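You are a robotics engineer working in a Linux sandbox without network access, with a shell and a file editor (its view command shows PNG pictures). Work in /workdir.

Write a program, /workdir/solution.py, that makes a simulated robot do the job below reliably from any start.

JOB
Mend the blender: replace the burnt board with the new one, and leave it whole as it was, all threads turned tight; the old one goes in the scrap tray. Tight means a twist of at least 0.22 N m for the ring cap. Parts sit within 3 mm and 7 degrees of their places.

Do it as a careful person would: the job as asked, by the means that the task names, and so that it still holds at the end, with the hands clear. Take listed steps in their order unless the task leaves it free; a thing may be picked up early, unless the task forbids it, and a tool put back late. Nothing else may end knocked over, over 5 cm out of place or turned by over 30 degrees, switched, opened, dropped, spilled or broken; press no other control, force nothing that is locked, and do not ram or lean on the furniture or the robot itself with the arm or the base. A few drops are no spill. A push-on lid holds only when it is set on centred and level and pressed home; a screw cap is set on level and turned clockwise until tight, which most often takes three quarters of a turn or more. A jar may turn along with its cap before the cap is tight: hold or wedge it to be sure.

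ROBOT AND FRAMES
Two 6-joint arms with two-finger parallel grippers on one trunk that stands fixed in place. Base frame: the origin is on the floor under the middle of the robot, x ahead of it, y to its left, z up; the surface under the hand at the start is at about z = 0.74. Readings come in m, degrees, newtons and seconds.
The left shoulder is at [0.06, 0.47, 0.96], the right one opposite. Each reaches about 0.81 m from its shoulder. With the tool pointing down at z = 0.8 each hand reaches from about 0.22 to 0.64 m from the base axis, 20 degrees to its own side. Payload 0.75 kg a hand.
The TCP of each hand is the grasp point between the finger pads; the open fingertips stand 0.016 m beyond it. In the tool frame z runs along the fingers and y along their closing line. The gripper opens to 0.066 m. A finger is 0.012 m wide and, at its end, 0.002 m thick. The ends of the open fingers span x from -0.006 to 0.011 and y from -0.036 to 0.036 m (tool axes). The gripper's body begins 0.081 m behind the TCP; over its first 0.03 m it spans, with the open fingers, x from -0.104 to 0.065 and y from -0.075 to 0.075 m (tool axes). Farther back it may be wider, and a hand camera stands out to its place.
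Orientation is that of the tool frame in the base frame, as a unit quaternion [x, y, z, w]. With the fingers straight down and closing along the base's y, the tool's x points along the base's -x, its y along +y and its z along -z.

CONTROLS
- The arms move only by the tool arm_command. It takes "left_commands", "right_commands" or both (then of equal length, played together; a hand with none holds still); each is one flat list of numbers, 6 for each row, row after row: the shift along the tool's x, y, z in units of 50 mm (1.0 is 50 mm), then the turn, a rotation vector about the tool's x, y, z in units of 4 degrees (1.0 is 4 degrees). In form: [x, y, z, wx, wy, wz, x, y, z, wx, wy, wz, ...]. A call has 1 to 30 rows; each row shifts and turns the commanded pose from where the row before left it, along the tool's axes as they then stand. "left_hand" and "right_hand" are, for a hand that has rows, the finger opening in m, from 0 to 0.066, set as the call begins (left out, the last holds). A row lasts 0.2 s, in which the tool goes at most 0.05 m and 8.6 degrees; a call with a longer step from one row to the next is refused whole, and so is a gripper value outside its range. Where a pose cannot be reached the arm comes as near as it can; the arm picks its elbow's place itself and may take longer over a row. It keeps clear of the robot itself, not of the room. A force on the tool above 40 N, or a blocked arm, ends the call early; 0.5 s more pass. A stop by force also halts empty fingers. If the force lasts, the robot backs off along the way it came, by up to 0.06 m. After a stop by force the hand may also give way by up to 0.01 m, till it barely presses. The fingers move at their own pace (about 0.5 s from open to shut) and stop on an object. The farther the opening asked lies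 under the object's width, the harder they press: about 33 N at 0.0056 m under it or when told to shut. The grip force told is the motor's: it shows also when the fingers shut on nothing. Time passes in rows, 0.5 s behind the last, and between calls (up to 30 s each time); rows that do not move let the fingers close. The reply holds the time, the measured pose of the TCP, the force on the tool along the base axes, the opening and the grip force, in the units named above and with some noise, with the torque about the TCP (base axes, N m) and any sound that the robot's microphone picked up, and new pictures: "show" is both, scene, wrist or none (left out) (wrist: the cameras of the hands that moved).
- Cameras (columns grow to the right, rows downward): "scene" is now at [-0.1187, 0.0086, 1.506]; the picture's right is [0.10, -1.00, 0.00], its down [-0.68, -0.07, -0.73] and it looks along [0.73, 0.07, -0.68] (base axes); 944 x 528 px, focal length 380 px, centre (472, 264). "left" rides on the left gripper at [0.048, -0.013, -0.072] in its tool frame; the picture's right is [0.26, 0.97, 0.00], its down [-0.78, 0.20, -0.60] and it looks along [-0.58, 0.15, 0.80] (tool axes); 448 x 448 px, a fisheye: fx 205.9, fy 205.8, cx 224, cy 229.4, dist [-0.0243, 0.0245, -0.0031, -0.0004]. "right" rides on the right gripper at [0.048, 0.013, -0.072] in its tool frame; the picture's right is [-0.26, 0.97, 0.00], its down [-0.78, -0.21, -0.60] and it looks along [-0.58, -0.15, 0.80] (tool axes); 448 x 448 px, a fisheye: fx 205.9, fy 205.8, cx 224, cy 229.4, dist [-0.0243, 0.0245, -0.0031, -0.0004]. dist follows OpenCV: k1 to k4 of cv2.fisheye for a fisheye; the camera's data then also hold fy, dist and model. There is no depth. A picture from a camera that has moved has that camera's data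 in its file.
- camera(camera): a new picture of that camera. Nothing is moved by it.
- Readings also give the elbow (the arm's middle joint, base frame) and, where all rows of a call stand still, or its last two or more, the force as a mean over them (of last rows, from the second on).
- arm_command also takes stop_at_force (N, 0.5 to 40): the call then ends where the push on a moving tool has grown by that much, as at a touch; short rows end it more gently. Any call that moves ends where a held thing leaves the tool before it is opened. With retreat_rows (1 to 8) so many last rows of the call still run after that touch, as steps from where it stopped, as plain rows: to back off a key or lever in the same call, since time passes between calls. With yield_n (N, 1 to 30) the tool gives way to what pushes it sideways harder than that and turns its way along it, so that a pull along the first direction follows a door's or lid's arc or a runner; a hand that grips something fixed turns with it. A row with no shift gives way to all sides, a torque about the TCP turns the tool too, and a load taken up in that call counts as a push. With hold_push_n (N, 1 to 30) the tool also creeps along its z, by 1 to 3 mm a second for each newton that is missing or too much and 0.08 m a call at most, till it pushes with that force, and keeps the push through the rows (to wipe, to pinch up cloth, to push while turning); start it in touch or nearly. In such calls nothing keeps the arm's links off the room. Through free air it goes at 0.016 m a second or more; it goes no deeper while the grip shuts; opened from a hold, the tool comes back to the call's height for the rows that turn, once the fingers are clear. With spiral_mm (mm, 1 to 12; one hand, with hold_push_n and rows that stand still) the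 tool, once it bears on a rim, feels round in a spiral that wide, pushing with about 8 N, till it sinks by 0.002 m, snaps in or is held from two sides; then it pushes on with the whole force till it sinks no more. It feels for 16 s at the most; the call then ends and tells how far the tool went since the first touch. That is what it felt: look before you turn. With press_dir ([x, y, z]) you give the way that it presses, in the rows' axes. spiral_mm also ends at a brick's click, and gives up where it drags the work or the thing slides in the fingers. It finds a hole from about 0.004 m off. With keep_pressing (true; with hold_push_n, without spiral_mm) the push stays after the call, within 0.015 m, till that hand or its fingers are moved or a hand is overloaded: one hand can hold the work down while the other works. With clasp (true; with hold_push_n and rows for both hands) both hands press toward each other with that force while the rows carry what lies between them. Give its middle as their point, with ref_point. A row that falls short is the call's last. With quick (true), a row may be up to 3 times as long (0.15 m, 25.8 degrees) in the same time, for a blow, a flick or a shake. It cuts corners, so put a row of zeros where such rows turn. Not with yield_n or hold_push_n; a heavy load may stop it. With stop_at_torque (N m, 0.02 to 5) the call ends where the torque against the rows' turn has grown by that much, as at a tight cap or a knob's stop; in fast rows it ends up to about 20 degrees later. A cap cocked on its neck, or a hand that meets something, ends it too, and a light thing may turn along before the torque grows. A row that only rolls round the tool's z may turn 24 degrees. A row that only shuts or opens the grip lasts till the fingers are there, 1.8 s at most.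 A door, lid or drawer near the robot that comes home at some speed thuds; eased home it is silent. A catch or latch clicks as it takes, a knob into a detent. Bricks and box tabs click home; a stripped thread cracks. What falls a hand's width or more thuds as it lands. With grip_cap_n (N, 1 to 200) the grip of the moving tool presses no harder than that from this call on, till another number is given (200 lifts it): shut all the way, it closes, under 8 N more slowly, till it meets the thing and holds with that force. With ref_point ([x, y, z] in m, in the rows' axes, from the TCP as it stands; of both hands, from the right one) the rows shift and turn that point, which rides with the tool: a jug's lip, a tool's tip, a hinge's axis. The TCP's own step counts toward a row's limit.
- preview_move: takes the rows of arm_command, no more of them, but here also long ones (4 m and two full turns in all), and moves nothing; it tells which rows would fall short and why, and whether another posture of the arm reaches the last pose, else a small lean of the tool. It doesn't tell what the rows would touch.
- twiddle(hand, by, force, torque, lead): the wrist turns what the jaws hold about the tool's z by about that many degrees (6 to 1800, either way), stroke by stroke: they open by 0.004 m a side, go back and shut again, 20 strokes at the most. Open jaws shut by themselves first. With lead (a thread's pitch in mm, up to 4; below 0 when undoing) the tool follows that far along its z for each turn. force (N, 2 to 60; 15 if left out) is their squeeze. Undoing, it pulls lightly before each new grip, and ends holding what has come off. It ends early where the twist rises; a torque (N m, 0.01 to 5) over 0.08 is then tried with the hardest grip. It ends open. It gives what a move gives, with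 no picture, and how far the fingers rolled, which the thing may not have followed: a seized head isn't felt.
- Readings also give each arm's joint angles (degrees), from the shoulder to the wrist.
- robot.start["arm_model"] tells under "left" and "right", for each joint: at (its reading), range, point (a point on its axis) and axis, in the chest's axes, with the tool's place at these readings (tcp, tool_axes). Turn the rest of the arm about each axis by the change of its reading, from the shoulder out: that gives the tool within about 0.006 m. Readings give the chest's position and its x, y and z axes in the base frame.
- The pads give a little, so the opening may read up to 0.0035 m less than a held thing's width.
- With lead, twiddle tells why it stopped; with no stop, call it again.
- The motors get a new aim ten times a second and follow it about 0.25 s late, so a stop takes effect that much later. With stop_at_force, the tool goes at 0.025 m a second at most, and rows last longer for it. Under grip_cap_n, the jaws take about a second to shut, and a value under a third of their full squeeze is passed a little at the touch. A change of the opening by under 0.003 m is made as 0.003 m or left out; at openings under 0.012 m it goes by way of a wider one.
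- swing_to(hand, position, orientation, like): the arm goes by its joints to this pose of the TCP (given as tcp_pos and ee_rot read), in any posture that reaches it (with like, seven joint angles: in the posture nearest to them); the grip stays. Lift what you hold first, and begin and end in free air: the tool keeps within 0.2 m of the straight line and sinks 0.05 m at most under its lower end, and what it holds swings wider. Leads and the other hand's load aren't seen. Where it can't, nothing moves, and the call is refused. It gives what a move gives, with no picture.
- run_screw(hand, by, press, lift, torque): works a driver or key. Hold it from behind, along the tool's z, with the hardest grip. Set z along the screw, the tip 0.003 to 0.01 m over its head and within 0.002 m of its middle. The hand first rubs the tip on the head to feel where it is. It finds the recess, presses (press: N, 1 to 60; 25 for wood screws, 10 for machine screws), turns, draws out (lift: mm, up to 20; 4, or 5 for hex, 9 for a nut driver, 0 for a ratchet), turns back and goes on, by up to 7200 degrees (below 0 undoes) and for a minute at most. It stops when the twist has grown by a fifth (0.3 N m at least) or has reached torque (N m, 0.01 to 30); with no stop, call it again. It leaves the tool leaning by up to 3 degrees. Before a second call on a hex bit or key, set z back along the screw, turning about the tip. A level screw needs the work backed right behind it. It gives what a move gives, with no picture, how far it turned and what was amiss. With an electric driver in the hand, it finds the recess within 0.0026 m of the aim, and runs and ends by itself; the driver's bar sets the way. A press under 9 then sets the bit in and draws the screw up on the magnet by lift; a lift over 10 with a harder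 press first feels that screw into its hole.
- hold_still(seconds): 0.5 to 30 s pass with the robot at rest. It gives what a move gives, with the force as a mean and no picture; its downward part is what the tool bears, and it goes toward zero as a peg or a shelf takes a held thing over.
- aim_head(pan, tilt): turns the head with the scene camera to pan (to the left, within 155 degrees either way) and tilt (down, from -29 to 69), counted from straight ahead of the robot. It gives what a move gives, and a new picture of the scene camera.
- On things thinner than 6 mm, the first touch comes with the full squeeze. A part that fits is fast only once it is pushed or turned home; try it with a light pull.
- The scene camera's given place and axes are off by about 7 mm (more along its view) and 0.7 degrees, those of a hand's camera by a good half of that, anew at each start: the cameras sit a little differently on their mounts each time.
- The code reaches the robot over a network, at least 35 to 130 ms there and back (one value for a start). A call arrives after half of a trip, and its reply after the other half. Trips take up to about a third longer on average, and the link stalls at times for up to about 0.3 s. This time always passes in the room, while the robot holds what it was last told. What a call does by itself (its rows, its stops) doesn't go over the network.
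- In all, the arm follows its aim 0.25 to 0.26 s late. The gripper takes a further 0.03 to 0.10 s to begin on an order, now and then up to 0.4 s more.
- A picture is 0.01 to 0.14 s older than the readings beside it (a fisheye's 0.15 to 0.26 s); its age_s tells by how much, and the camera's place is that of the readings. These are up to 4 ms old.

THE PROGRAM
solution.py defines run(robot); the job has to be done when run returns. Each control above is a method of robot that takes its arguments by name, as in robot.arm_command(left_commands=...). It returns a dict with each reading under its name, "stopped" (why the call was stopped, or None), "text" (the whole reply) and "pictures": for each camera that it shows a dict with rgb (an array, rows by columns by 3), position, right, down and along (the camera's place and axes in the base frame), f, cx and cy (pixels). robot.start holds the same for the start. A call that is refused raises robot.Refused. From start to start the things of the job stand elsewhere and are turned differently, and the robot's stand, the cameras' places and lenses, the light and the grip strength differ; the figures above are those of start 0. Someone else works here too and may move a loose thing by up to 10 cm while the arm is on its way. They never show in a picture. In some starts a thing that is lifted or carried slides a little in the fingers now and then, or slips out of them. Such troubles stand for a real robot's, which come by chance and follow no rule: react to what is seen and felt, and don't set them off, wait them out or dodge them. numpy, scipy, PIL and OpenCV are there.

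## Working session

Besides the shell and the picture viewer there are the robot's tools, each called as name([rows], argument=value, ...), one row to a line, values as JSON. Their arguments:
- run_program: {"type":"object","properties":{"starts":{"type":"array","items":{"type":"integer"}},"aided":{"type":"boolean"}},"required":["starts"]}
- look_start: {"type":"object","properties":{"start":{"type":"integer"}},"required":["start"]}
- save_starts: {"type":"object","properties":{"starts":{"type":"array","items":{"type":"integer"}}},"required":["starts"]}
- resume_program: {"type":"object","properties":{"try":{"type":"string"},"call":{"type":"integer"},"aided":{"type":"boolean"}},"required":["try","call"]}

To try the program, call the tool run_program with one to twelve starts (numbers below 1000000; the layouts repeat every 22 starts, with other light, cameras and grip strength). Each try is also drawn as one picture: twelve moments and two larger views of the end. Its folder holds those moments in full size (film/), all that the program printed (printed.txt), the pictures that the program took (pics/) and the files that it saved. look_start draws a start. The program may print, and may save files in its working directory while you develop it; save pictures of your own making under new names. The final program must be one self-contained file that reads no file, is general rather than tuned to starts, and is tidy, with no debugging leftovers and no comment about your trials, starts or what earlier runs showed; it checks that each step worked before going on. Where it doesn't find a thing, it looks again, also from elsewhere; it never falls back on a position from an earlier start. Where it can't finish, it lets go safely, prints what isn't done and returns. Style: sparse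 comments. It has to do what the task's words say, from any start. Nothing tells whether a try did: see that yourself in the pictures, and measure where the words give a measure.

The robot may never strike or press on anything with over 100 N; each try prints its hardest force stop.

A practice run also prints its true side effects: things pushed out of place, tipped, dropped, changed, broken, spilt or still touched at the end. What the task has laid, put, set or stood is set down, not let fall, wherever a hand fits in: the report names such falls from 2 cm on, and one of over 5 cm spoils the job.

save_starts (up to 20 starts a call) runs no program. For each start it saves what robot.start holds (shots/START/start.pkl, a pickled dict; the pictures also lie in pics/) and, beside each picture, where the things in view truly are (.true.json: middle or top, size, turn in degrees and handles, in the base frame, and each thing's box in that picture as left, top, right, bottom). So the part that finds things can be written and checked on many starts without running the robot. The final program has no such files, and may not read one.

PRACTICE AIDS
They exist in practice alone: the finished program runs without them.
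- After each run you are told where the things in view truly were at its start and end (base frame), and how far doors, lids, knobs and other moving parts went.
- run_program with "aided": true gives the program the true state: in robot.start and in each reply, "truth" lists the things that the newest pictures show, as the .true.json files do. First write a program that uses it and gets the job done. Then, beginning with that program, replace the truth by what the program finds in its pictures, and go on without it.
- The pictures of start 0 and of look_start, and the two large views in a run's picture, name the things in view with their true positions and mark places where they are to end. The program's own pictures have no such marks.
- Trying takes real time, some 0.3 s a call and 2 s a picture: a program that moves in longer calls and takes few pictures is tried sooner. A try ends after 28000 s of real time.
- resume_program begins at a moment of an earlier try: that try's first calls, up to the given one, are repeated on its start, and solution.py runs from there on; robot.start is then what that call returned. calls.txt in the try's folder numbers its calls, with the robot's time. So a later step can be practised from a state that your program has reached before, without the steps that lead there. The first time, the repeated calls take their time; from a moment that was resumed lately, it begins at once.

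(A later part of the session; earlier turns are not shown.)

```bash
cd /workdir && cat src/10_geom.py src/20_arm.py
```

```text
"""Mends the blender: opens it, swaps the burnt board for the new one and closes it again.

Poses are pairs (position, axes) in the base frame, in metres; angles are degrees unless they are joint angles.
"""
from contextlib import suppress
from functools import partial
from itertools import combinations, dropwhile, product, takewhile

import cv2
import numpy as np
from scipy.optimize import least_squares, lsq_linear
from scipy.spatial import ConvexHull, KDTree
from scipy.spatial.transform import Rotation

EX, EY, EZ = np.eye(3)
FLAT = np.array([1.0, 1.0, 0.0])
DOWN = np.diag([-1.0, 1.0, -1.0])
TABLE = 0.74


class Trouble(Exception):
    """A step could not be done."""


def turn(vector):
    return Rotation.from_rotvec(vector).as_matrix()


def about(axis, degrees):
    return turn(np.asarray(axis) * np.radians(degrees))


def rotvec(R):
    return Rotation.from_matrix(R).as_rotvec()


def norm(v):
    return np.linalg.norm(v, axis=-1)


def unit(v):
    return v / (norm(v)[..., None] + 1e-12)


def bearing(v):
    return np.degrees(np.arctan2(v[1], v[0]))


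def heading(degrees):
    return about(EZ, degrees)[:, 0]


def wrap(degrees, period=360):
    return (degrees + period / 2) % period - period / 2


def level(R):
    return about(EZ, bearing(R[:, 0]))


def attitude(axis):
    """How far an axis is tipped from straight up, to the nearest right angle."""
    return 90 * round(np.arccos(axis[2].clip(-1, 1)) / (np.pi / 2))


def at_height(p, z):
    return np.array([p[0], p[1], z])


def leaning(azimuth, lean, roll=0):
    """Tool axes with the fingers leaning from straight down toward the azimuth."""
    return about(EZ, azimuth) @ about(EY, -lean) @ DOWN @ about(EZ, roll)


def between(start, end, step, angle):
    """Poses on the straight way from one pose to another."""
    spin = rotvec(end[1] @ start[1].T)
    n = int(np.ceil(max(norm(end[0] - start[0]) / step, np.degrees(norm(spin)) / angle, 1)))
    return [(start[0] + (end[0] - start[0]) * t, turn(spin * t) @ start[1]) for t in np.arange(1, n + 1) / n]


def lattice(*axes):
    return np.array(list(product(*axes)), float)


def outside(planes, points):
    """How far the points lie outside a convex solid, at the least."""
    return (points @ planes[:, :3].T + planes[:, 3]).max(1)


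# Arm kinematics: joint places in the upright zero posture, from the shoulder.
SHOULDER = {"left": np.array([0.06, 0.47, 0.96]), "right": np.array([0.06, -0.47, 0.96])}
HANDED = {"left": -1.0, "right": 1.0}
ELBOW, FOREARM, HAND = np.array([0.0596, 0, 0.3]), 0.3, 0.1997
LINKS = np.array([[0, 0, 0], ELBOW, [0, 0, 0], [0, 0, FOREARM], [0, 0, 0], [0, 0, HAND]])
LIMITS = np.radians([[-172, -101, 14, -172, -102, -172], [172, 69, 175, 172, 123, 172]])
EASY = np.radians([0, 0, 90, 0, 60, 0])

# Hand geometry in tool axes; a finger has its pad at y = 0.
FINGER = np.vstack([lattice((-0.002, 0.009), (0, 0.002), [0.0165]), lattice((-0.016, 0.018), (0, 0.02), [-0.025]),
                    lattice((-0.028, 0.023), (0, 0.044), (-0.045, -0.081))])
SOLIDS = [np.vstack([lattice((-0.032, 0.032), (-0.075, 0.075), (-0.081, -0.125)), lattice([0.045], [0], (-0.081, -0.125))]),
          lattice((-0.108, -0.03), (-0.028, 0.028), (-0.081, -0.15)), lattice((0.03, 0.066), (-0.03, 0.03), (-0.062, -0.1)),
          lattice((-0.04, 0.04), (-0.04, 0.04), (-0.125, -0.23))]
FINGER_PLANES, *SOLID_PLANES = [ConvexHull(corners).equations for corners in [FINGER] + SOLIDS]
PAD, OPEN = np.array([0.0036, 0, 0.0115]), 0.066


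def fingers(width):
    return [(FINGER + EY * width / 2) * [1, side, 1] for side in (1, -1)]


def chain(side, q):
    """Tool position, tool axes, joint places and joint axes at the joint angles q."""
    p, R, places, axes = SHOULDER[side], np.eye(3), [], []
    for i, (angle, link) in enumerate(zip(q, LINKS)):
        c, s = np.cos(angle), np.sin(angle)
        places.append(p)
        if i in (0, 3, 5):
            s *= HANDED[side]
            axes.append(R[:, 2] * HANDED[side])
            R = R @ [[c, -s, 0], [s, c, 0], [0, 0, 1]]
        else:
            axes.append(R[:, 1])
            R = R @ [[c, 0, s], [0, 1, 0], [-s, 0, c]]
        p = p + R @ link
    return p, R, np.array(places), np.array(axes)


def lag(side, q):
    """Reading minus command while a joint moves in its positive and in its negative sense; it grows with the links' levers."""
    p, _, places, _ = chain(side, q)
    upper, fore, tool = np.diff(np.vstack([places[[0, 2, 4]], p]), axis=0) @ unit((places[4] - places[0]) * FLAT)
    return np.radians([[-0.11, 1.35 * upper + 0.4 * tool, -0.04, -0.05, 0.9 * tool - 0.16, -0.1],
                       [0.14, 0.55 + 5.35 * upper + 3.5 * fore + tool, 0.65 + 0.4 * tool, 0.05, 0.3 + 0.65 * tool, 0.1]])


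def inverse(side, p, R):
    """The two sets of joint angles for a tool pose; none if it is out of reach."""
    wrist = p - HAND * R[:, 2] - SHOULDER[side]
    upper, skew = norm(ELBOW), np.arctan2(ELBOW[0], ELBOW[2])
    cosine = (wrist @ wrist - upper**2 - FOREARM**2) / (2 * upper * FOREARM)
    if abs(cosine) > 1:
        return np.zeros((0, 6))
    bend, pan = np.arccos(cosine), np.arctan2(wrist[1], wrist[0])
    rise = np.arctan2(norm(wrist[:2]), wrist[2]) - skew
    rise -= np.arctan2(FOREARM * np.sin(bend), upper + FOREARM * np.cos(bend))
    M = (turn(EZ * pan) @ turn(EY * (rise + bend + skew))).T @ R
    a, b, c = np.arctan2(M[1, 2], M[0, 2]), np.arccos(np.clip(M[2, 2], -1, 1)), np.arctan2(M[2, 1], -M[2, 0])
    s = HANDED[side]
    return np.array([[s * pan, rise, bend + skew, s * a, b, s * c],
                     [s * pan, rise, bend + skew, s * a + np.pi, -b, s * c + np.pi]])


class Arm:
    """One arm, moved in calibrated coordinates with its joint friction made up for."""

    def __init__(self, robot, readings, side):
        self.robot, self.readings, self.side = robot, readings, side
        self.offset, self.shift = np.zeros(6), np.zeros(3)
        self.command, self.clearing, self.heard = self.joints(), None, ""
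        p, R = self.pose()
        lens = readings["pictures"][side]
        self.eye = (lens["position"] - p) @ R, R.T @ np.array([lens["right"], lens["down"], lens["along"]]).T

    def read(self, name):
        return self.readings[f"{self.side}_{name}"]

    def joints(self):
        q = np.radians(np.delete(self.read("joint angles"), 2))
        p, _, places, axes = chain(self.side, q)
        J = np.cross(axes, p - places)
        return q + J @ np.linalg.solve(J.T @ J + 0.03 * np.eye(3), self.read("tcp_pos") - p)

    def pose(self, q=None):
        p, R, _, _ = chain(self.side, (self.joints() if q is None else q) + self.offset)
        return p + self.shift, R

    def outward(self, p):
        return bearing(p - self.shift - SHOULDER[self.side])

    def solve(self, p, R, near=EASY):
        options = wrap(inverse(self.side, p - self.shift, R) - self.offset, 2 * np.pi)
        options = options[((options > LIMITS[0]) & (options < LIMITS[1])).all(1)]
        return options[abs(options - near).sum(1).argmin()] if len(options) else None

    def reaches(self, *poses):
        """Whether the poses are in reach with room to spare at every joint, the wrist well bent and always one way."""
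        q = [self.solve(*pose) for pose in poses]
        if any(angles is None for angles in q):
            return False
        spare, wrist = np.minimum(q - LIMITS[0], LIMITS[1] - q), np.array(q)[:, 4]
        return (spare > np.radians([5, 3, 12, 8, 5, 8])).all() and (wrist * np.sign(wrist[0]) > 0.22).all()

    def ease(self, *poses):
        """The least bend of the elbow in these poses, counted up to an ample one."""
        return min(50, *[np.degrees(self.solve(*pose)[2]) for pose in poses])

    def clearance(self, q, obstacles, width, load=None):
        """Least distance of hand, load and forearm from the obstacles (points with radii), and of the hand from the table."""
        p, R, places, _ = chain(self.side, q + self.offset)
        local = (obstacles[:, :3] - p - self.shift) @ R
        gaps = [outside(FINGER_PLANES, np.c_[local[:, 0], abs(local[:, 1]) - width / 2, local[:, 2]])]
        gaps += [outside(planes, local) for planes in SOLID_PLANES + ([] if load is None else [load.equations])]
        along, seen = unit(places[4] - places[2]), obstacles[:, :3] - self.shift - places[2]
        gaps.append(norm(seen - np.clip(seen @ along, 0, FOREARM)[:, None] * along) - 0.04)
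        above = p[2] + self.shift[2] + (np.vstack(SOLIDS) @ R[2]).min() - TABLE - 0.008
        return np.min(gaps - obstacles[:, 3], initial=above)

    def bulk(self):
        """Points with radii that cover the hand and forearm."""
        p, R, places, _ = chain(self.side, self.joints() + self.offset)
        corners = [(a + b) / 2 for solid in SOLIDS + fingers(self.read("grip_width")) for a, b in product(solid, solid)]
        shell, forearm = np.unique(np.round(corners, 2), axis=0) @ R.T + p, np.linspace(*places[[4, 2]], 7)
        return np.vstack([np.c_[points + self.shift, np.full(len(points), r)] for points, r in ((shell, 0.008), (forearm, 0.045))])

    def rows(self, a, b):
        """The rows from one joint command to another, each with the command at its end."""
        (p, R), (p1, R1) = chain(self.side, a)[:2], chain(self.side, b)[:2]
        row = np.r_[R.T @ (p1 - p) / 0.05, np.degrees(rotvec(R.T @ R1)) / 4]
        if norm(row[:3]) < 0.8 and norm(row[3:]) < 2.1 and abs(b - a).max() < 0.15:
            return [(row, b)]
        return self.rows(a, (a + b) / 2) + self.rows((a + b) / 2, b)

    def send(self, commands, still=2, **options):
        """Plays joint commands as rows of tool motion."""
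        stops = [self.command, *commands]
        stops += stops[-1:] * still
        rows = [row for a, b in zip(stops, stops[1:]) for row in self.rows(a, b)]
        for i in range(0, len(rows), 30):
            part, ends = zip(*rows[i:i + 30])
            reply = self.robot.arm_command(**{f"{self.side}_commands": np.ravel(part).tolist()}, **options)
            self.readings.update(reply)
            self.heard += "".join(line for line in reply["text"].splitlines() if line.startswith("heard"))
            self.command = self.joints() if reply["stopped"] else ends[-1]
            if reply["stopped"]:
                raise Trouble(f"{self.side} arm: {reply['stopped']}")

    def plan(self, poses):
        path = [self.joints()]
        for p, R in poses:
            q = self.solve(p, R, path[-1])
            if q is None or abs(q - path[-1]).max() > 1.5:
                raise Trouble(f"the {self.side} arm cannot reach {p.round(3)}")
            path.append(q)
        return path[1:]

    def track(self, path):
        """Follows joint angles, leading each joint by its friction."""
        at, command, commands, sense = self.joints(), self.command, [], np.zeros(6)
        for q in path:
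            moving, lags = np.sign(q - at) * (abs(q - at) > 6e-4), lag(self.side, q)
            lead = np.where(moving > 0, *lags)
            if (moving * (moving - sense)).any():
                commands.append(np.where(moving != 0, at - 0.85 * lead - 0.15 * lags.mean(0), command))
            at, sense = np.where(moving != 0, q, at), np.where(moving != 0, moving, sense)
            command = np.where(moving != 0, q - lead, command)
            commands.append(command)
        self.send(commands)

    def line(self, p, R, step=0.02):
        """Goes straight to a pose; returns by how much the tool stays off it."""
        self.track(self.plan(between(self.pose(), (p, R), step, 5)))
        return self.pose()[0] - p

    def error(self, p, R, point=PAD):
        at, axes = self.pose()
        return at + axes @ point - p - R @ point

    def bears(self):
        """Whether more pushes the tool up than the joints' friction could feign, which is more at short reach."""
        return self.read("wrist_force")[2] > max(8, 3.8 / norm((self.pose()[0] - SHOULDER[self.side]) * FLAT))

    def twist(self):
        return -self.pose()[1][:, 2] @ self.read("wrist_torque")

    def eased(self, p, R, point):
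        """Shoulder and elbow overshoot when they reverse; a pose close to the given one that spares them this, if there is one."""
        q = self.joints()
        goal, (_, _, places, axes) = self.solve(p, R, q), chain(self.side, q + self.offset)
        J = np.hstack([np.cross(axes, p - self.shift + R @ point - places) / 0.0006, axes / 0.02]).T
        for spared in ([1, 2], [1]) if goal is not None and abs(goal - q).max() < 0.1 else ():
            sense = np.isin(range(6), spared) * (self.command - self.slack(q))
            step = lsq_linear(J, J @ (goal - q), (np.where(sense > 0, 0, -1), np.where(sense < 0, 0, 1)), "bvls")
            if step.cost < 0.5:
                return self.pose(q + step.x)
        return p, R

    def steer(self, p, R, point, gain=0.3):
        """Goes to a pose and returns the error at a point of the tool; what the joints miss by is made up for next time."""
        aim = self.eased(p, R, point)
        self.line(*aim)
        error, q = self.error(p, R, point), self.joints()
        if not self.bears():
            self.command = self.command + gain * (q - self.solve(*aim, q)) * (2 if norm(error) > 0.006 else 1)
        return error

    def settle(self, p, R, within=0.001, point=PAD):
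        for _ in range(4):
            error = norm(self.steer(p, R, point) * [1, 1, 0.6])
            if error < within:
                break
        if error > 0.006:
            raise Trouble(f"the {self.side} hand does not get to {p.round(3)}")

    def lower(self, p, R, to=0.0, point=PAD, step=0.003, guided=0.0):
        """Comes down in short steps to a height above a pose, or until the tool bears on something; returns its height."""
        aim = height = self.error(p, R, point)[2]
        for _ in range(int((height - to) / step) + 4):
            aim = max(min(aim, height) - step, to)
            before, height = height, aim + self.steer(p + EZ * aim, R, point, 0.3 * (aim > guided))[2]
            if height < to + 0.001 or height - aim > 0.007 or (self.bears() and before - height < 0.6 * step):
                break
        return height

    def slack(self, q):
        """The command under which no joint creeps."""
        return q - lag(self.side, q).mean(0)

    def relax(self, **options):
        self.send([self.slack(self.joints())], **options)

    def swing(self, q):
        """Goes to the joint angles by the robot's own planning, after which the command is known exactly."""
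        p, R = chain(self.side, q)[:2]
        like = np.insert(np.degrees(q), 2, 0).tolist()
        self.readings.update(self.robot.swing_to(
            hand=self.side, position=p.tolist(), orientation=Rotation.from_matrix(R).as_quat().tolist(), like=like))
        self.command = q

    def resync(self):
        """The robot's commanded pose drifts as rows turn and shift it; this sets it anew where the arm is."""
        with suppress(self.robot.Refused):
            self.swing(self.slack(self.joints()))

    def ascent(self, q):
        """Postures that take the hand straight up as far as it goes, and from there back over the shoulder."""
        while True:
            yield q
            p, R = self.pose(q)
            wrist = p - self.shift - HAND * R[:, 2] - SHOULDER[self.side]
            spare = np.sqrt(max(0.603**2 - (wrist[2] + 0.03)**2, 0)) - norm(wrist[:2])
            higher = self.solve(p + EZ * 0.03 + unit(wrist * FLAT) * min(spare, 0), R, q)
            if higher is None or abs(higher - q).max() > 0.6 or p[2] > 1.05:
                break
            q = higher
        yield from np.linspace(q, np.r_[q[0], np.radians([-20, 95]), q[3:]], 9)[1:]

    def route(self, goal, obstacles, load):
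        """Joint angles that lead to the goal clear of the obstacles, as low as may be."""
        start, width = self.joints(), self.read("grip_width")
        tips = np.vstack(fingers(width) + ([] if load is None else [load.points]))

        def room(q):
            p, R = self.pose(q)
            return min(self.clearance(q, obstacles, width, load), p[2] + (tips @ R[2]).min() - TABLE)

        def clear(q):
            return room(q) >= min(0.025, *[gap - 0.003 + 0.15 * norm(self.pose(q)[0] - p) for gap, p in ends])

        def crossing(a, b):
            """The wrist passes its stretched posture by the pitch joint alone."""
            near = min(a, b, key=lambda q: abs(q[4]))
            return [a] + [np.r_[near[:4], 0.2 * np.sign(q[4]), near[5]] for q in (a, b) if a[4] * b[4] < 0] + [b]

        ends = [(room(q), self.pose(q)[0]) for q in (start, goal)]
        up, down = [list(takewhile(lambda q: room(q) > min(gap - 0.004, 0.008), self.ascent(q)))
                    for q, (gap, _) in zip((start, goal), ends)]
        for i, j in sorted(product(range(len(up)), range(len(down))), key=lambda pair: sum(pair) + 0.1 * max(pair)):
            stops = crossing(up[i], down[j])
            steps = np.vstack([np.linspace(a, b, int(abs(b - a).max() / 0.04) + 2) for a, b in zip(stops, stops[1:])])
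            if all(clear(q) for k in range(8) for q in steps[k::8]):
                return up[1:i] + stops + down[:j][::-1]
        raise Trouble(f"the {self.side} arm finds no way to {ends[1][1].round(3)}")

    def travel(self, p, R, obstacles, load=None):
        goal = self.solve(p, R)
        if goal is None:
            raise Trouble(f"the {self.side} arm cannot reach {p.round(3)}")
        self.clearing = None
        self.send([self.slack(q) for q in self.route(goal, obstacles, load)])
        if abs(self.joints() - goal).max() > 0.2:
            self.swing(self.slack(goal))
        self.resync()
        self.clearing = p, R

    def rise(self, z):
        """Goes straight up to a height, or as far as the arm reaches."""
        p, R = self.pose()
        self.track(self.plan(takewhile(self.reaches, between((p, R), (at_height(p, max(z, p[2])), R), 0.007, 5))))

    def withdraw(self):
        """Goes up, and then back to the last pose in free air."""
        if self.clearing:
            self.rise(self.clearing[0][2])
            self.line(*self.clearing, 0.01)

    def grip(self, width):
        self.send([], still=3, **{f"{self.side}_hand": float(width)})
        return self.read("grip_width")

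    def look(self):
        self.relax(show="wrist")
        return Shot(self.readings["pictures"][self.side], self)
```

```bash
cd /workdir && cat src/30_sight.py src/35_things.py
```

```text
class Shot:
    """A picture; one from a hand camera follows that arm's calibration."""

    def __init__(self, picture, arm=None):
        self.lens, self.arm = picture, arm
        self.image = picture["rgb"].astype(np.float32)
        self.mask = np.ones(self.image.shape[:2], np.uint8)
        if arm:
            self.q, self.width = arm.joints(), arm.read("grip_width")
            self.cover_hand()

    def cover_hand(self):
        v, u = np.indices(self.mask.shape)
        self.mask = np.uint8((np.hypot(u - self.lens["cx"], v - self.lens["cy"]) < 220) & (v < 400))
        for corners in fingers(self.width):
            corners = np.maximum(corners, [-1, -1, -0.06])
            points = np.vstack([np.linspace(a, b, 6) for a, b in combinations(corners, 2)])
            uv = self.pixels((points - self.arm.eye[0]) @ self.arm.eye[1])
            cv2.fillConvexPoly(self.mask, cv2.convexHull(np.int32(uv.round())), 0)
        self.mask = cv2.erode(self.mask, np.ones((5, 5)))

    def camera(self):
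        if not self.arm:
            return np.array(self.lens["position"]), np.array([self.lens[k] for k in ("right", "down", "along")]).T
        p, R = self.arm.pose(self.q)
        return p + R @ self.arm.eye[0], R @ self.arm.eye[1]

    def bend(self, angle):
        return angle * np.polyval(np.r_[self.lens["dist"][::-1], 1], angle**2) if self.arm else np.tan(angle)

    def pixels(self, local):
        off = np.hypot(local[..., 0], local[..., 1]) + 1e-12
        scale = self.lens["f"] * self.bend(np.minimum(np.arctan2(off, local[..., 2]), 1.5)) / off
        return local[..., :2] * scale[..., None] + [self.lens["cx"], self.lens["cy"]]

    def rays(self, uv):
        flat, angles = (uv - [self.lens["cx"], self.lens["cy"]]) / self.lens["f"], np.linspace(0, 1.4, 500)
        angle = np.interp(norm(flat), self.bend(angles), angles)
        return np.c_[unit(flat) * np.sin(angle)[:, None], np.cos(angle)]

    def project(self, points):
        c, C = self.camera()
        return self.pixels((points - c) @ C)

    def sample(self, uv, image=None):
        return cv2.remap(self.image if image is None else image, np.float32(uv), None, cv2.INTER_LINEAR)

    def shows(self, uv):
        return self.sample(uv.reshape(len(uv), -1, 2), self.mask).reshape(uv.shape[:-1]) > 0


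# Colour weights. An outline's rows hold a point, its tangent and the colour that rises toward the tangent's left.
LIGHT, PALE = np.array([0.33, 0.34, 0.33]), np.array([0.5, -1, 0.5])
BLUE, RED, GOLD = np.array([-0.5, -0.5, 1]), np.array([1, -0.5, -0.5]), np.array([1, -0.4, -0.6])
GREEN, YELLOW, MIRRORED = np.array([-0.3, 0.8, -0.6]), np.array([0.3, 0.7, -0.6]), np.array([1, 1, -1, -1, -1, 1, 1, 1, 1])


def edge(a, b, colour, count):
    a, b = np.array(a, float), np.array(b, float)
    points = a + (b - a) * ((np.arange(count) + 0.5) / count)[:, None]
    return np.hstack([points, np.tile(np.r_[unit(b - a), colour], (count, 1))])


def oblong(x, y, z, colour, spacing, centre=(0, 0), corner=0.002):
    sides = []
    for s in (1, -1):
        for a, b in (([x / 2, corner - y / 2], [x / 2, y / 2 - corner]), ([x / 2 - corner, y / 2], [corner - x / 2, y / 2])):
            a, b = np.r_[np.multiply(a, s) + centre, z], np.r_[np.multiply(b, s) + centre, z]
            sides.append(edge(a, b, colour, max(1, round(norm(b - a) / spacing))))
    return np.vstack(sides)


def circle(radius, z, colour, count):
    a = np.linspace(0, 2 * np.pi, count, endpoint=False)
    return np.c_[radius * np.cos(a), radius * np.sin(a), z + 0 * a, -np.sin(a), np.cos(a), 0 * a, np.tile(colour, (count, 1))]


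def silhouette(corners, colour, eye):
    """The edges that bound a convex solid as seen from a point."""
    rays = Rotation.align_vectors([-EZ], [corners.mean(0) - eye])[0].apply(corners - eye)
    corners = corners[ConvexHull(rays[:, :2] / -rays[:, 2:]).vertices]
    return np.vstack([edge(a, b, colour, int(norm(b - a) / 0.003)) for a, b in zip(corners, np.roll(corners, -1, 0))])


def placed(outline, p, R):
    return np.hstack([outline[:, :3] @ R.T + p, outline[:, 3:6] @ R.T, outline[:, 6:]])


def trace(project, outline):
    """Where an outline lies in a picture, and the normals there."""
    uv = project(outline[:, :3])
    tangent = unit(project(outline[:, :3] + 1e-4 * outline[:, 3:6]) - uv)
    return uv, tangent[:, ::-1] * [1, -1]


def nearest_edges(shot, uv, normal, colour, reach):
    """The picture's edges of the right colour sense near the given points, and their strengths."""
    steps = np.arange(-reach - 1.5, reach + 1.6, 0.5)
    line = uv[:, None] + steps[:, None] * normal[:, None]
    profile = sum(shot.sample(line + k * normal[:, None, ::-1] * [1, -1]) for k in (-1, 0, 1)) / 3
    profile = np.einsum("ijk,ik->ij", profile, colour)
    slope, steps = profile[:, 3:] - profile[:, :-3], steps[:-3] + 0.75
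    before, middle, after = slope[:, :-2], slope[:, 1:-1], slope[:, 2:]
    worth = ((middle > before) & (middle >= after)) * middle.clip(0)**0.5 * np.exp(-(steps[1:-1] / reach)**2)
    best = np.arange(len(uv)), worth.argmax(1)
    a, b, c = before[best], middle[best], after[best]
    offset = steps[1:-1][best[1]] + 0.25 * (a - c) / np.minimum(a - 2 * b + c, -1e-6)
    return uv + offset.clip(-reach - 1, reach + 1)[:, None] * normal, b * (worth.max(1) > 0)


def search(outline, shots, centre, span, yaws=(0,), step=0.002, count=1):
    """The best places for an upright outline within the span around a point: (score, position, axes)."""
    n, pad = np.int32(np.broadcast_to(span, 2) / step), int(norm(outline[:, :2]).max() / step) + 2
    grid = np.stack(np.meshgrid(*[np.arange(-k - pad, k + pad + 1) * step for k in n], [0], indexing="ij"), -1)[:, :, 0]
    kinds, kind = np.unique(outline[:, [2, 6, 7, 8]].round(4), axis=0, return_inverse=True)
    fields = []
    for height, *colour in kinds:
        total, views = 0, 0.5
        for shot in shots:
            uv = shot.project(grid + centre + EZ * height)
            flat = cv2.GaussianBlur(shot.sample(uv, cv2.blur(shot.image @ np.float32(colour), (2, 2))), (0, 0), 1)
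            slope, shown = np.dstack(np.gradient(flat)), shot.shows(uv)[..., None]
            total, views = total + shown * slope / (norm(slope)[..., None] + 3), views + shown
        fields.append(np.float32(total / views))
    scores = np.zeros((len(yaws), *(2 * n + 1)), np.float32)
    for score, yaw in zip(scores, yaws):
        for row, k in zip(placed(outline, 0, about(EZ, yaw)), kind.ravel()):
            i, j = np.int32((row[:2] / step).round()) + pad
            part = fields[k][i:i + score.shape[0], j:j + score.shape[1]]
            score += part[..., 1] * np.float32(row[3]) - part[..., 0] * np.float32(row[4])
    best, found = scores.max(0) / len(outline), []
    for _ in range(count):
        i, j = np.unravel_index(best.argmax(), best.shape)
        found.append((best[i, j], grid[i + pad, j + pad] + centre, about(EZ, yaws[scores[:, i, j].argmax()])))
        best[max(i - pad, 0):i + pad, max(j - pad, 0):j + pad] = -1
    return found


def refine(outline, shots, p, R, spread, reaches=(8, 5, 3, 2, 2)):
    """Fits an outline's pose, loose by the spread (m and degrees, its own axes); also tells how much of it was seen."""
    spread, x = np.r_[spread[:3], np.radians(spread[3:]), 0.3] + 1e-6, np.zeros(7)
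    eyes = [(shot.camera()[0] - p) @ R for shot in shots]
    faces = [outline(eye) if callable(outline) else outline if eye[2] > 0 else outline * MIRRORED for eye in eyes]

    def pose(x):
        return p + R @ x[:3], R @ turn(x[3:6])

    def misfit(x):
        at, axes = pose(x)
        gaps = [((shot.project(points @ axes.T + at) - uv) * normal).sum(1) for shot, points, uv, normal in seen]
        return np.concatenate(gaps) + x[6]

    for reach in reaches:
        seen, shown = [], 0
        for shot, face in zip(shots, faces):
            uv, normal = trace(shot.project, placed(face, *pose(x)))
            found, strength = nearest_edges(shot, uv, normal, face[:, 6:], reach)
            good = shot.shows(uv) & (strength > 4)
            seen.append((shot, face[good, :3], found[good], normal[good]))
            shown += shot.shows(uv).sum()
        for _ in range(3):
            gaps = misfit(x)
            J = np.array([misfit(x + d) - gaps for d in np.diag(spread * 1e-3)]) * 1e3
            weight = 1 / (1 + (gaps / (0.3 * reach))**2)
            x = x - spread * np.linalg.solve((J * weight) @ J.T + np.eye(7), (J * weight) @ gaps + x / spread)
    return (abs(misfit(x)) < 1).sum() / max(shown, 0.6 * len(faces[0])), *pose(x)


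def best_fit(outline, shots, starts, spread, **options):
    return max((refine(outline, shots, p, R, spread, **options) for p, R in starts), key=lambda fit: fit[0])


# Outlines of the things. Boards have x toward the contacts and z out of the bare back; the others count from their top.
CONTACTS = np.vstack([oblong(0.008, 0.003, 0.0008, GOLD, 0.003, (0.0212, y), 0.001) for y in 0.0044 * np.arange(-2.5, 3)])
BLOCK_EDGES = oblong(0.044, 0.07, 0, LIGHT + PALE, 0.005, corner=0.004)
BLOCK = np.vstack([BLOCK_EDGES, oblong(0.002, 0.0306, 0, -LIGHT, 0.002, corner=0.0007)])
TRAY = oblong(0.128, 0.169, 0, RED, 0.008, corner=0.005)
PLATE = oblong(0.067, 0.107, -0.0195, PALE + LIGHT / 2, 0.006)
NEST = np.vstack([oblong(0.067, 0.075, 0, BLUE, 0.006, corner=0.004), PLATE])
KNOB = np.vstack([circle(0.01545, 0, -LIGHT, 32), circle(0.018, 0, PALE + LIGHT / 2, 24)])
RING = np.vstack([circle(0.0257, 0, PALE + LIGHT / 3, 48), circle(0.0046, 0, -LIGHT, 8)])
SHELL = np.vstack([circle(0.02505, 0, PALE + LIGHT / 7, 36), circle(0.0221, 0, -LIGHT - 2 * PALE, 36)])
BODY_RIM = circle(0.0284, -0.007, PALE + LIGHT / 2, 40)
FITTINGS = [([-0.006, 0, 0.0056], (0.0065, 0.0348, 0.0113), -LIGHT), ([0.0105, 0, 0.0056], (0.008, 0.0175, 0.0113), GOLD)]
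BODY = np.vstack([BODY_RIM] + [oblong(x, y, z / 2, colour, 0.003, centre[:2], 0.001) for centre, (x, y, z), colour in FITTINGS])
SEAM = circle(0.0285, 0.1005, -LIGHT, 60)[20:41]
# Heights of the tops of the things where they belong.
BLOCK_TOP, TRAY_TOP, NEST_TOP, BODY_TOP, SHELL_TOP, RING_TOP, KNOB_TOP = 0.757, 0.775, 0.7655, 0.873, 0.941, 0.953, 0.967
CROWN = np.vstack([placed(KNOB, EZ * (KNOB_TOP - NEST_TOP), np.eye(3)), placed(RING[:48:2], EZ * (RING_TOP - NEST_TOP), np.eye(3))])
UPRIGHT, OVERTURNED = np.array([-EZ, EY, EX]).T, np.diag([1.0, -1.0, -1.0])


def whole_blender(eye):
    nest = lattice((-0.0335, 0.0335), (-0.0375, 0.0375), (-0.0195, 0))
    shell = np.vstack([circle(0.025, SHELL_TOP - NEST_TOP, LIGHT, 16), circle(0.0283, 0.1005, LIGHT, 16)])[:, :3]
    return np.vstack([silhouette(nest, BLUE, eye)[::2], silhouette(shell, -LIGHT, eye)[::2], PLATE, CROWN])


def open_body(eye):
    corners = lattice(*[(-0.5, 0.5)] * 3)
    return np.vstack([BODY_RIM] + [silhouette(centre + corners * size, colour, eye) for centre, size, colour in FITTINGS])


def box(x, y, z):
    return lattice(*[np.linspace(a, b, int((b - a) / 0.009) + 2) for a, b in ((-x / 2, x / 2), (-y / 2, y / 2), z)])


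def drum(radius, z):
    return np.vstack([circle(radius, h, LIGHT, 14)[:, :3] for h in np.linspace(*z, int((z[1] - z[0]) / 0.012) + 2)])


def hand(p, R, grasp):
    """The tool pose for a thing's pose and a grasp: the pads' middle and the tool's axes, in the thing's axes."""
    return p + R @ (grasp[0] - grasp[1] @ PAD), R @ grasp[1]


class Thing:
    """A thing's outlines from near and far, its bulk, its height when it lies on the table, and where it is."""

    def __init__(self, name, outline, solid, rest, period=0, rough=None):
        self.name, self.outline, self.solid, self.rest, self.period = name, outline, solid, rest, period
        self.rough = outline if rough is None else rough
        self.yaws = np.arange(-period / 2, period / 2, 6) if period else [0]
        self.looks = [(self.rough, rest, self.yaws)]
        self.p, self.R, self.seated, self.seen_by = None, np.eye(3), False, None
        self.arm, self.grasp, self.width = None, None, 0

    def gripped(self):
        return self.arm.read("grip_width") > self.width - 0.004

    def points(self):
        return np.c_[self.solid @ self.R.T + self.p, np.full(len(self.solid), 0.003)]

    def fit(self, shots, starts, spread, least=0.45, **options):
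        """Takes the pose that fits the pictures best; tells whether it fits well enough."""
        spread = np.multiply(spread, [1, 1, 1, 1, 1, self.period > 0])
        support, p, R = best_fit(self.outline, shots, starts, spread, **options)
        if support > least:
            self.p, self.R = p, R
        return support > least

    def measure(self, shots):
        _, p, R = search(self.rough, shots, self.p, 0.02, self.yaws, 0.001)[0]
        return self.fit(shots, [(p, self.R), (p, R if self.period else self.R)], [0.003, 0.003, 0.004, 0.5, 0.5, 5])

    def measure_held(self, shot):
        starts = [(self.p + self.R @ [x, 0, z], self.R) for x, z in ((0, 0), (0.004, 0), (-0.004, 0), (0, -0.004))]
        return self.fit([shot], starts, [0.003, 0.001, 0.002, 0.3, 0.7, 0], 0.36, reaches=(5, 3, 2, 2))

    def follow(self):
        """Takes the pose from the hand that holds it."""
        p, R = self.arm.pose()
        self.R = R @ self.grasp[1].T
        self.p = p + R @ PAD - self.R @ self.grasp[0]

    def attach(self, arm):
        p, R = arm.pose()
        self.arm, self.grasp = arm, ((p + R @ PAD - self.p) @ self.R, self.R.T @ R)

    def centre(self):
        """The fingers have pushed it to their middle."""
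        closing = self.grasp[1][:, 1]
        self.grasp = self.grasp[0] - closing * (closing @ self.grasp[0]), self.grasp[1]

    def in_tool(self, points):
        return (points - self.grasp[0]) @ self.grasp[1] + PAD


class Part(Thing):
    """A round part of the blender. A fall may leave it on its side or upside down."""

    def __init__(self, name, face, colour, top, foot, height, depth, chrome=False):
        super().__init__(name, face, drum((top + foot) / 2, (-height, 0)), TABLE + height)
        self.diameter, self.height, self.depth = top + foot, height, depth
        rims = np.vstack([circle(top, 0, colour, 24), circle(foot, -height, colour, 24)])[:, :3]
        # Chrome mirrors the table except where it faces up.
        rims = rims[rims[:, 0] < -0.68 * top] if chrome else rims
        self.outlines = face, partial(silhouette, rims, colour), circle(foot, height, colour, 32)
        self.looks += [(oblong(height, np.ptp(rims[:, 1]), 0, colour, 0.004), TABLE + foot - rims[:, 0].mean(), range(0, 180, 6)),
                       (circle(foot, 0, colour, 32), self.rest, [0])]

    def resting(self, spot, R):
        """Its pose on the table with its middle over a spot."""
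        return at_height(spot + R[:, 2] * self.height / 2, TABLE - (self.solid @ R[2]).min()), R

    def middle(self):
        return self.p - self.R[:, 2] * self.height / 2

    def measure(self, shots):
        """Tries it upright, on its side and upside down, beginning with the way it was left."""
        self.outline = self.outlines[0]
        if self.p[2] > BODY_TOP:
            return super().measure(shots)
        attitudes = zip((0, 90, 180), self.outlines, self.looks)
        for tipped, self.outline, (rough, z, yaws) in sorted(attitudes, key=lambda way: way[0] != attitude(self.R[:, 2])):
            _, spot, R = search(rough, shots, at_height(self.middle(), z), 0.02, yaws, 0.001)[0]
            ways, tilts, least = [level(self.R) @ about(EY, tipped)], (0.5, 0.5), 0.6
            if tipped == 90:
                ways, tilts, least = [R @ about(EZ, yaw) @ about(EY, 90) for yaw in (0, 180)], (5, 1.5), 0.5
                ways = [way for way in ways if way[:, 2] @ self.R[:, 2] > -0.5]
            if self.fit(shots, [self.resting(spot, way) for way in ways], [0.003, 0.003, 0.004, *tilts, 0], least):
                if tipped:
                    self.p = self.resting(self.middle(), self.R)[0]
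                return True
        return False

    def span(self, grasp):
        return self.diameter

    def grasps(self, R, leans=(0, 15, -15, 28, -28, 40, -40), rolls=(0, 180)):
        """Grasps across it as it lies; one that leans by over 45 degrees serves to turn it a quarter toward upright."""
        tipped = attitude(R[:, 2])
        for lean, azimuth, roll in product(leans, [bearing(-R[2])] if tipped == 90 else range(0, 360, 30), rolls):
            depth = np.interp(tipped - lean, (45, 125), (self.depth, self.height - self.depth))
            yield -EZ * depth, leaning(azimuth, tipped - lean, roll)

    def lying(self, spot, yaw, grasp):
        """Its pose on the table, that way up in which the fingers point down most steeply."""
        toward = grasp[1][:, 2]
        return self.resting(spot, about(EZ, yaw) @ about(EY, attitude(-toward)) @ about(EZ, -bearing(toward)))


class Board(Thing):
    """A circuit board, which may lie on either face and turn in the fingers."""

    def __init__(self, name, colour, gold):
        edges, row = oblong(0.052, 0.03, 0.0008, colour, 0.004), oblong(0.008, 0.025, 0.0008, gold, 0.0016, (0.0212, 0), 0.001)
        super().__init__(name, np.vstack([edges, CONTACTS]), box(0.052, 0.03, (-0.009, 0.001)), TABLE + 0.005, 360, np.vstack([edges, row]))

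    def measure(self, shots):
        places = [search(self.rough, shots, at_height(self.p, TABLE + z), 0.02, self.yaws, 0.001)[0] for z in (0.001, 0.007, 0.014)]
        starts = [(p, R @ about(EZ, yaw) @ about(EY, pitch)) for (_, p, R), yaw, pitch in product(places, (0, 180), (0, 11, -11))]
        if not self.fit(shots, starts, [0.003, 0.003, 0.004, 8, 8, 5]):
            return False
        face = lattice(np.linspace(-0.022, 0.012, 18), np.linspace(-0.011, 0.011, 12), [0]).reshape(18, 12, 3) @ self.R.T + self.p
        if abs(np.diff(np.log([shot.sample(shot.project(face)) @ LIGHT + 5 for shot in shots]))).mean() > 0.07:
            self.R = self.R @ OVERTURNED
        return True

    def measure_held(self, shot):
        turned = [about(self.grasp[1][:, 1], angle) for angle in (0, 5, -5, 11, -11)]
        starts = [(self.p + self.R @ (self.grasp[0] - T @ self.grasp[0] + EX * slid), self.R @ T)
                  for T, slid in product(turned, (0, 0.004, -0.004))]
        free = np.where(abs(self.grasp[1][:, 1]) > 0.7, 0.0008, 0.012)
        return self.fit([shot], starts, [*free, 15, 20, 4], reaches=(5, 3, 2, 2, 1.5, 1.5))

    def span(self, grasp):
        return 0.052 if abs(grasp[1][0, 1]) > 0.7 else 0.03

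    def grasps(self, R, leans=(0, 15, 25, 35, 43), rolls=(0, 180), yaws=(0, 180, 90, 270)):
        """Grasps as it lies, by its edges and then by its ends; if it lies flat the fingertips touch the table."""
        for yaw, lean, roll in sorted(product(yaws, leans, rolls), key=lambda way: way[0] % 180 * 100 + leans.index(way[1])):
            axes, by_ends = leaning(yaw, lean, roll), yaw % 180 != 0
            sink = -((FINGER - PAD) @ axes[2]).min()
            if R[2, 2] > 0:
                yield np.array([0 if by_ends else -0.011, 0, sink - (0.004 if by_ends else 0.0055)]), axes
            else:
                yield np.array([0 if by_ends else -0.016, 0, 0.0015 - sink]), OVERTURNED @ axes

    def lying(self, spot, yaw, grasp):
        """Its pose on the table, with the hand above it; on its parts it lies a little aslant."""
        if grasp[1][2, 2] < 0:
            return at_height(spot, TABLE + 0.0072), about(EZ, yaw) @ about(EY, 4)
        return at_height(spot, TABLE + 0.0008), about(EZ, yaw) @ OVERTURNED
```

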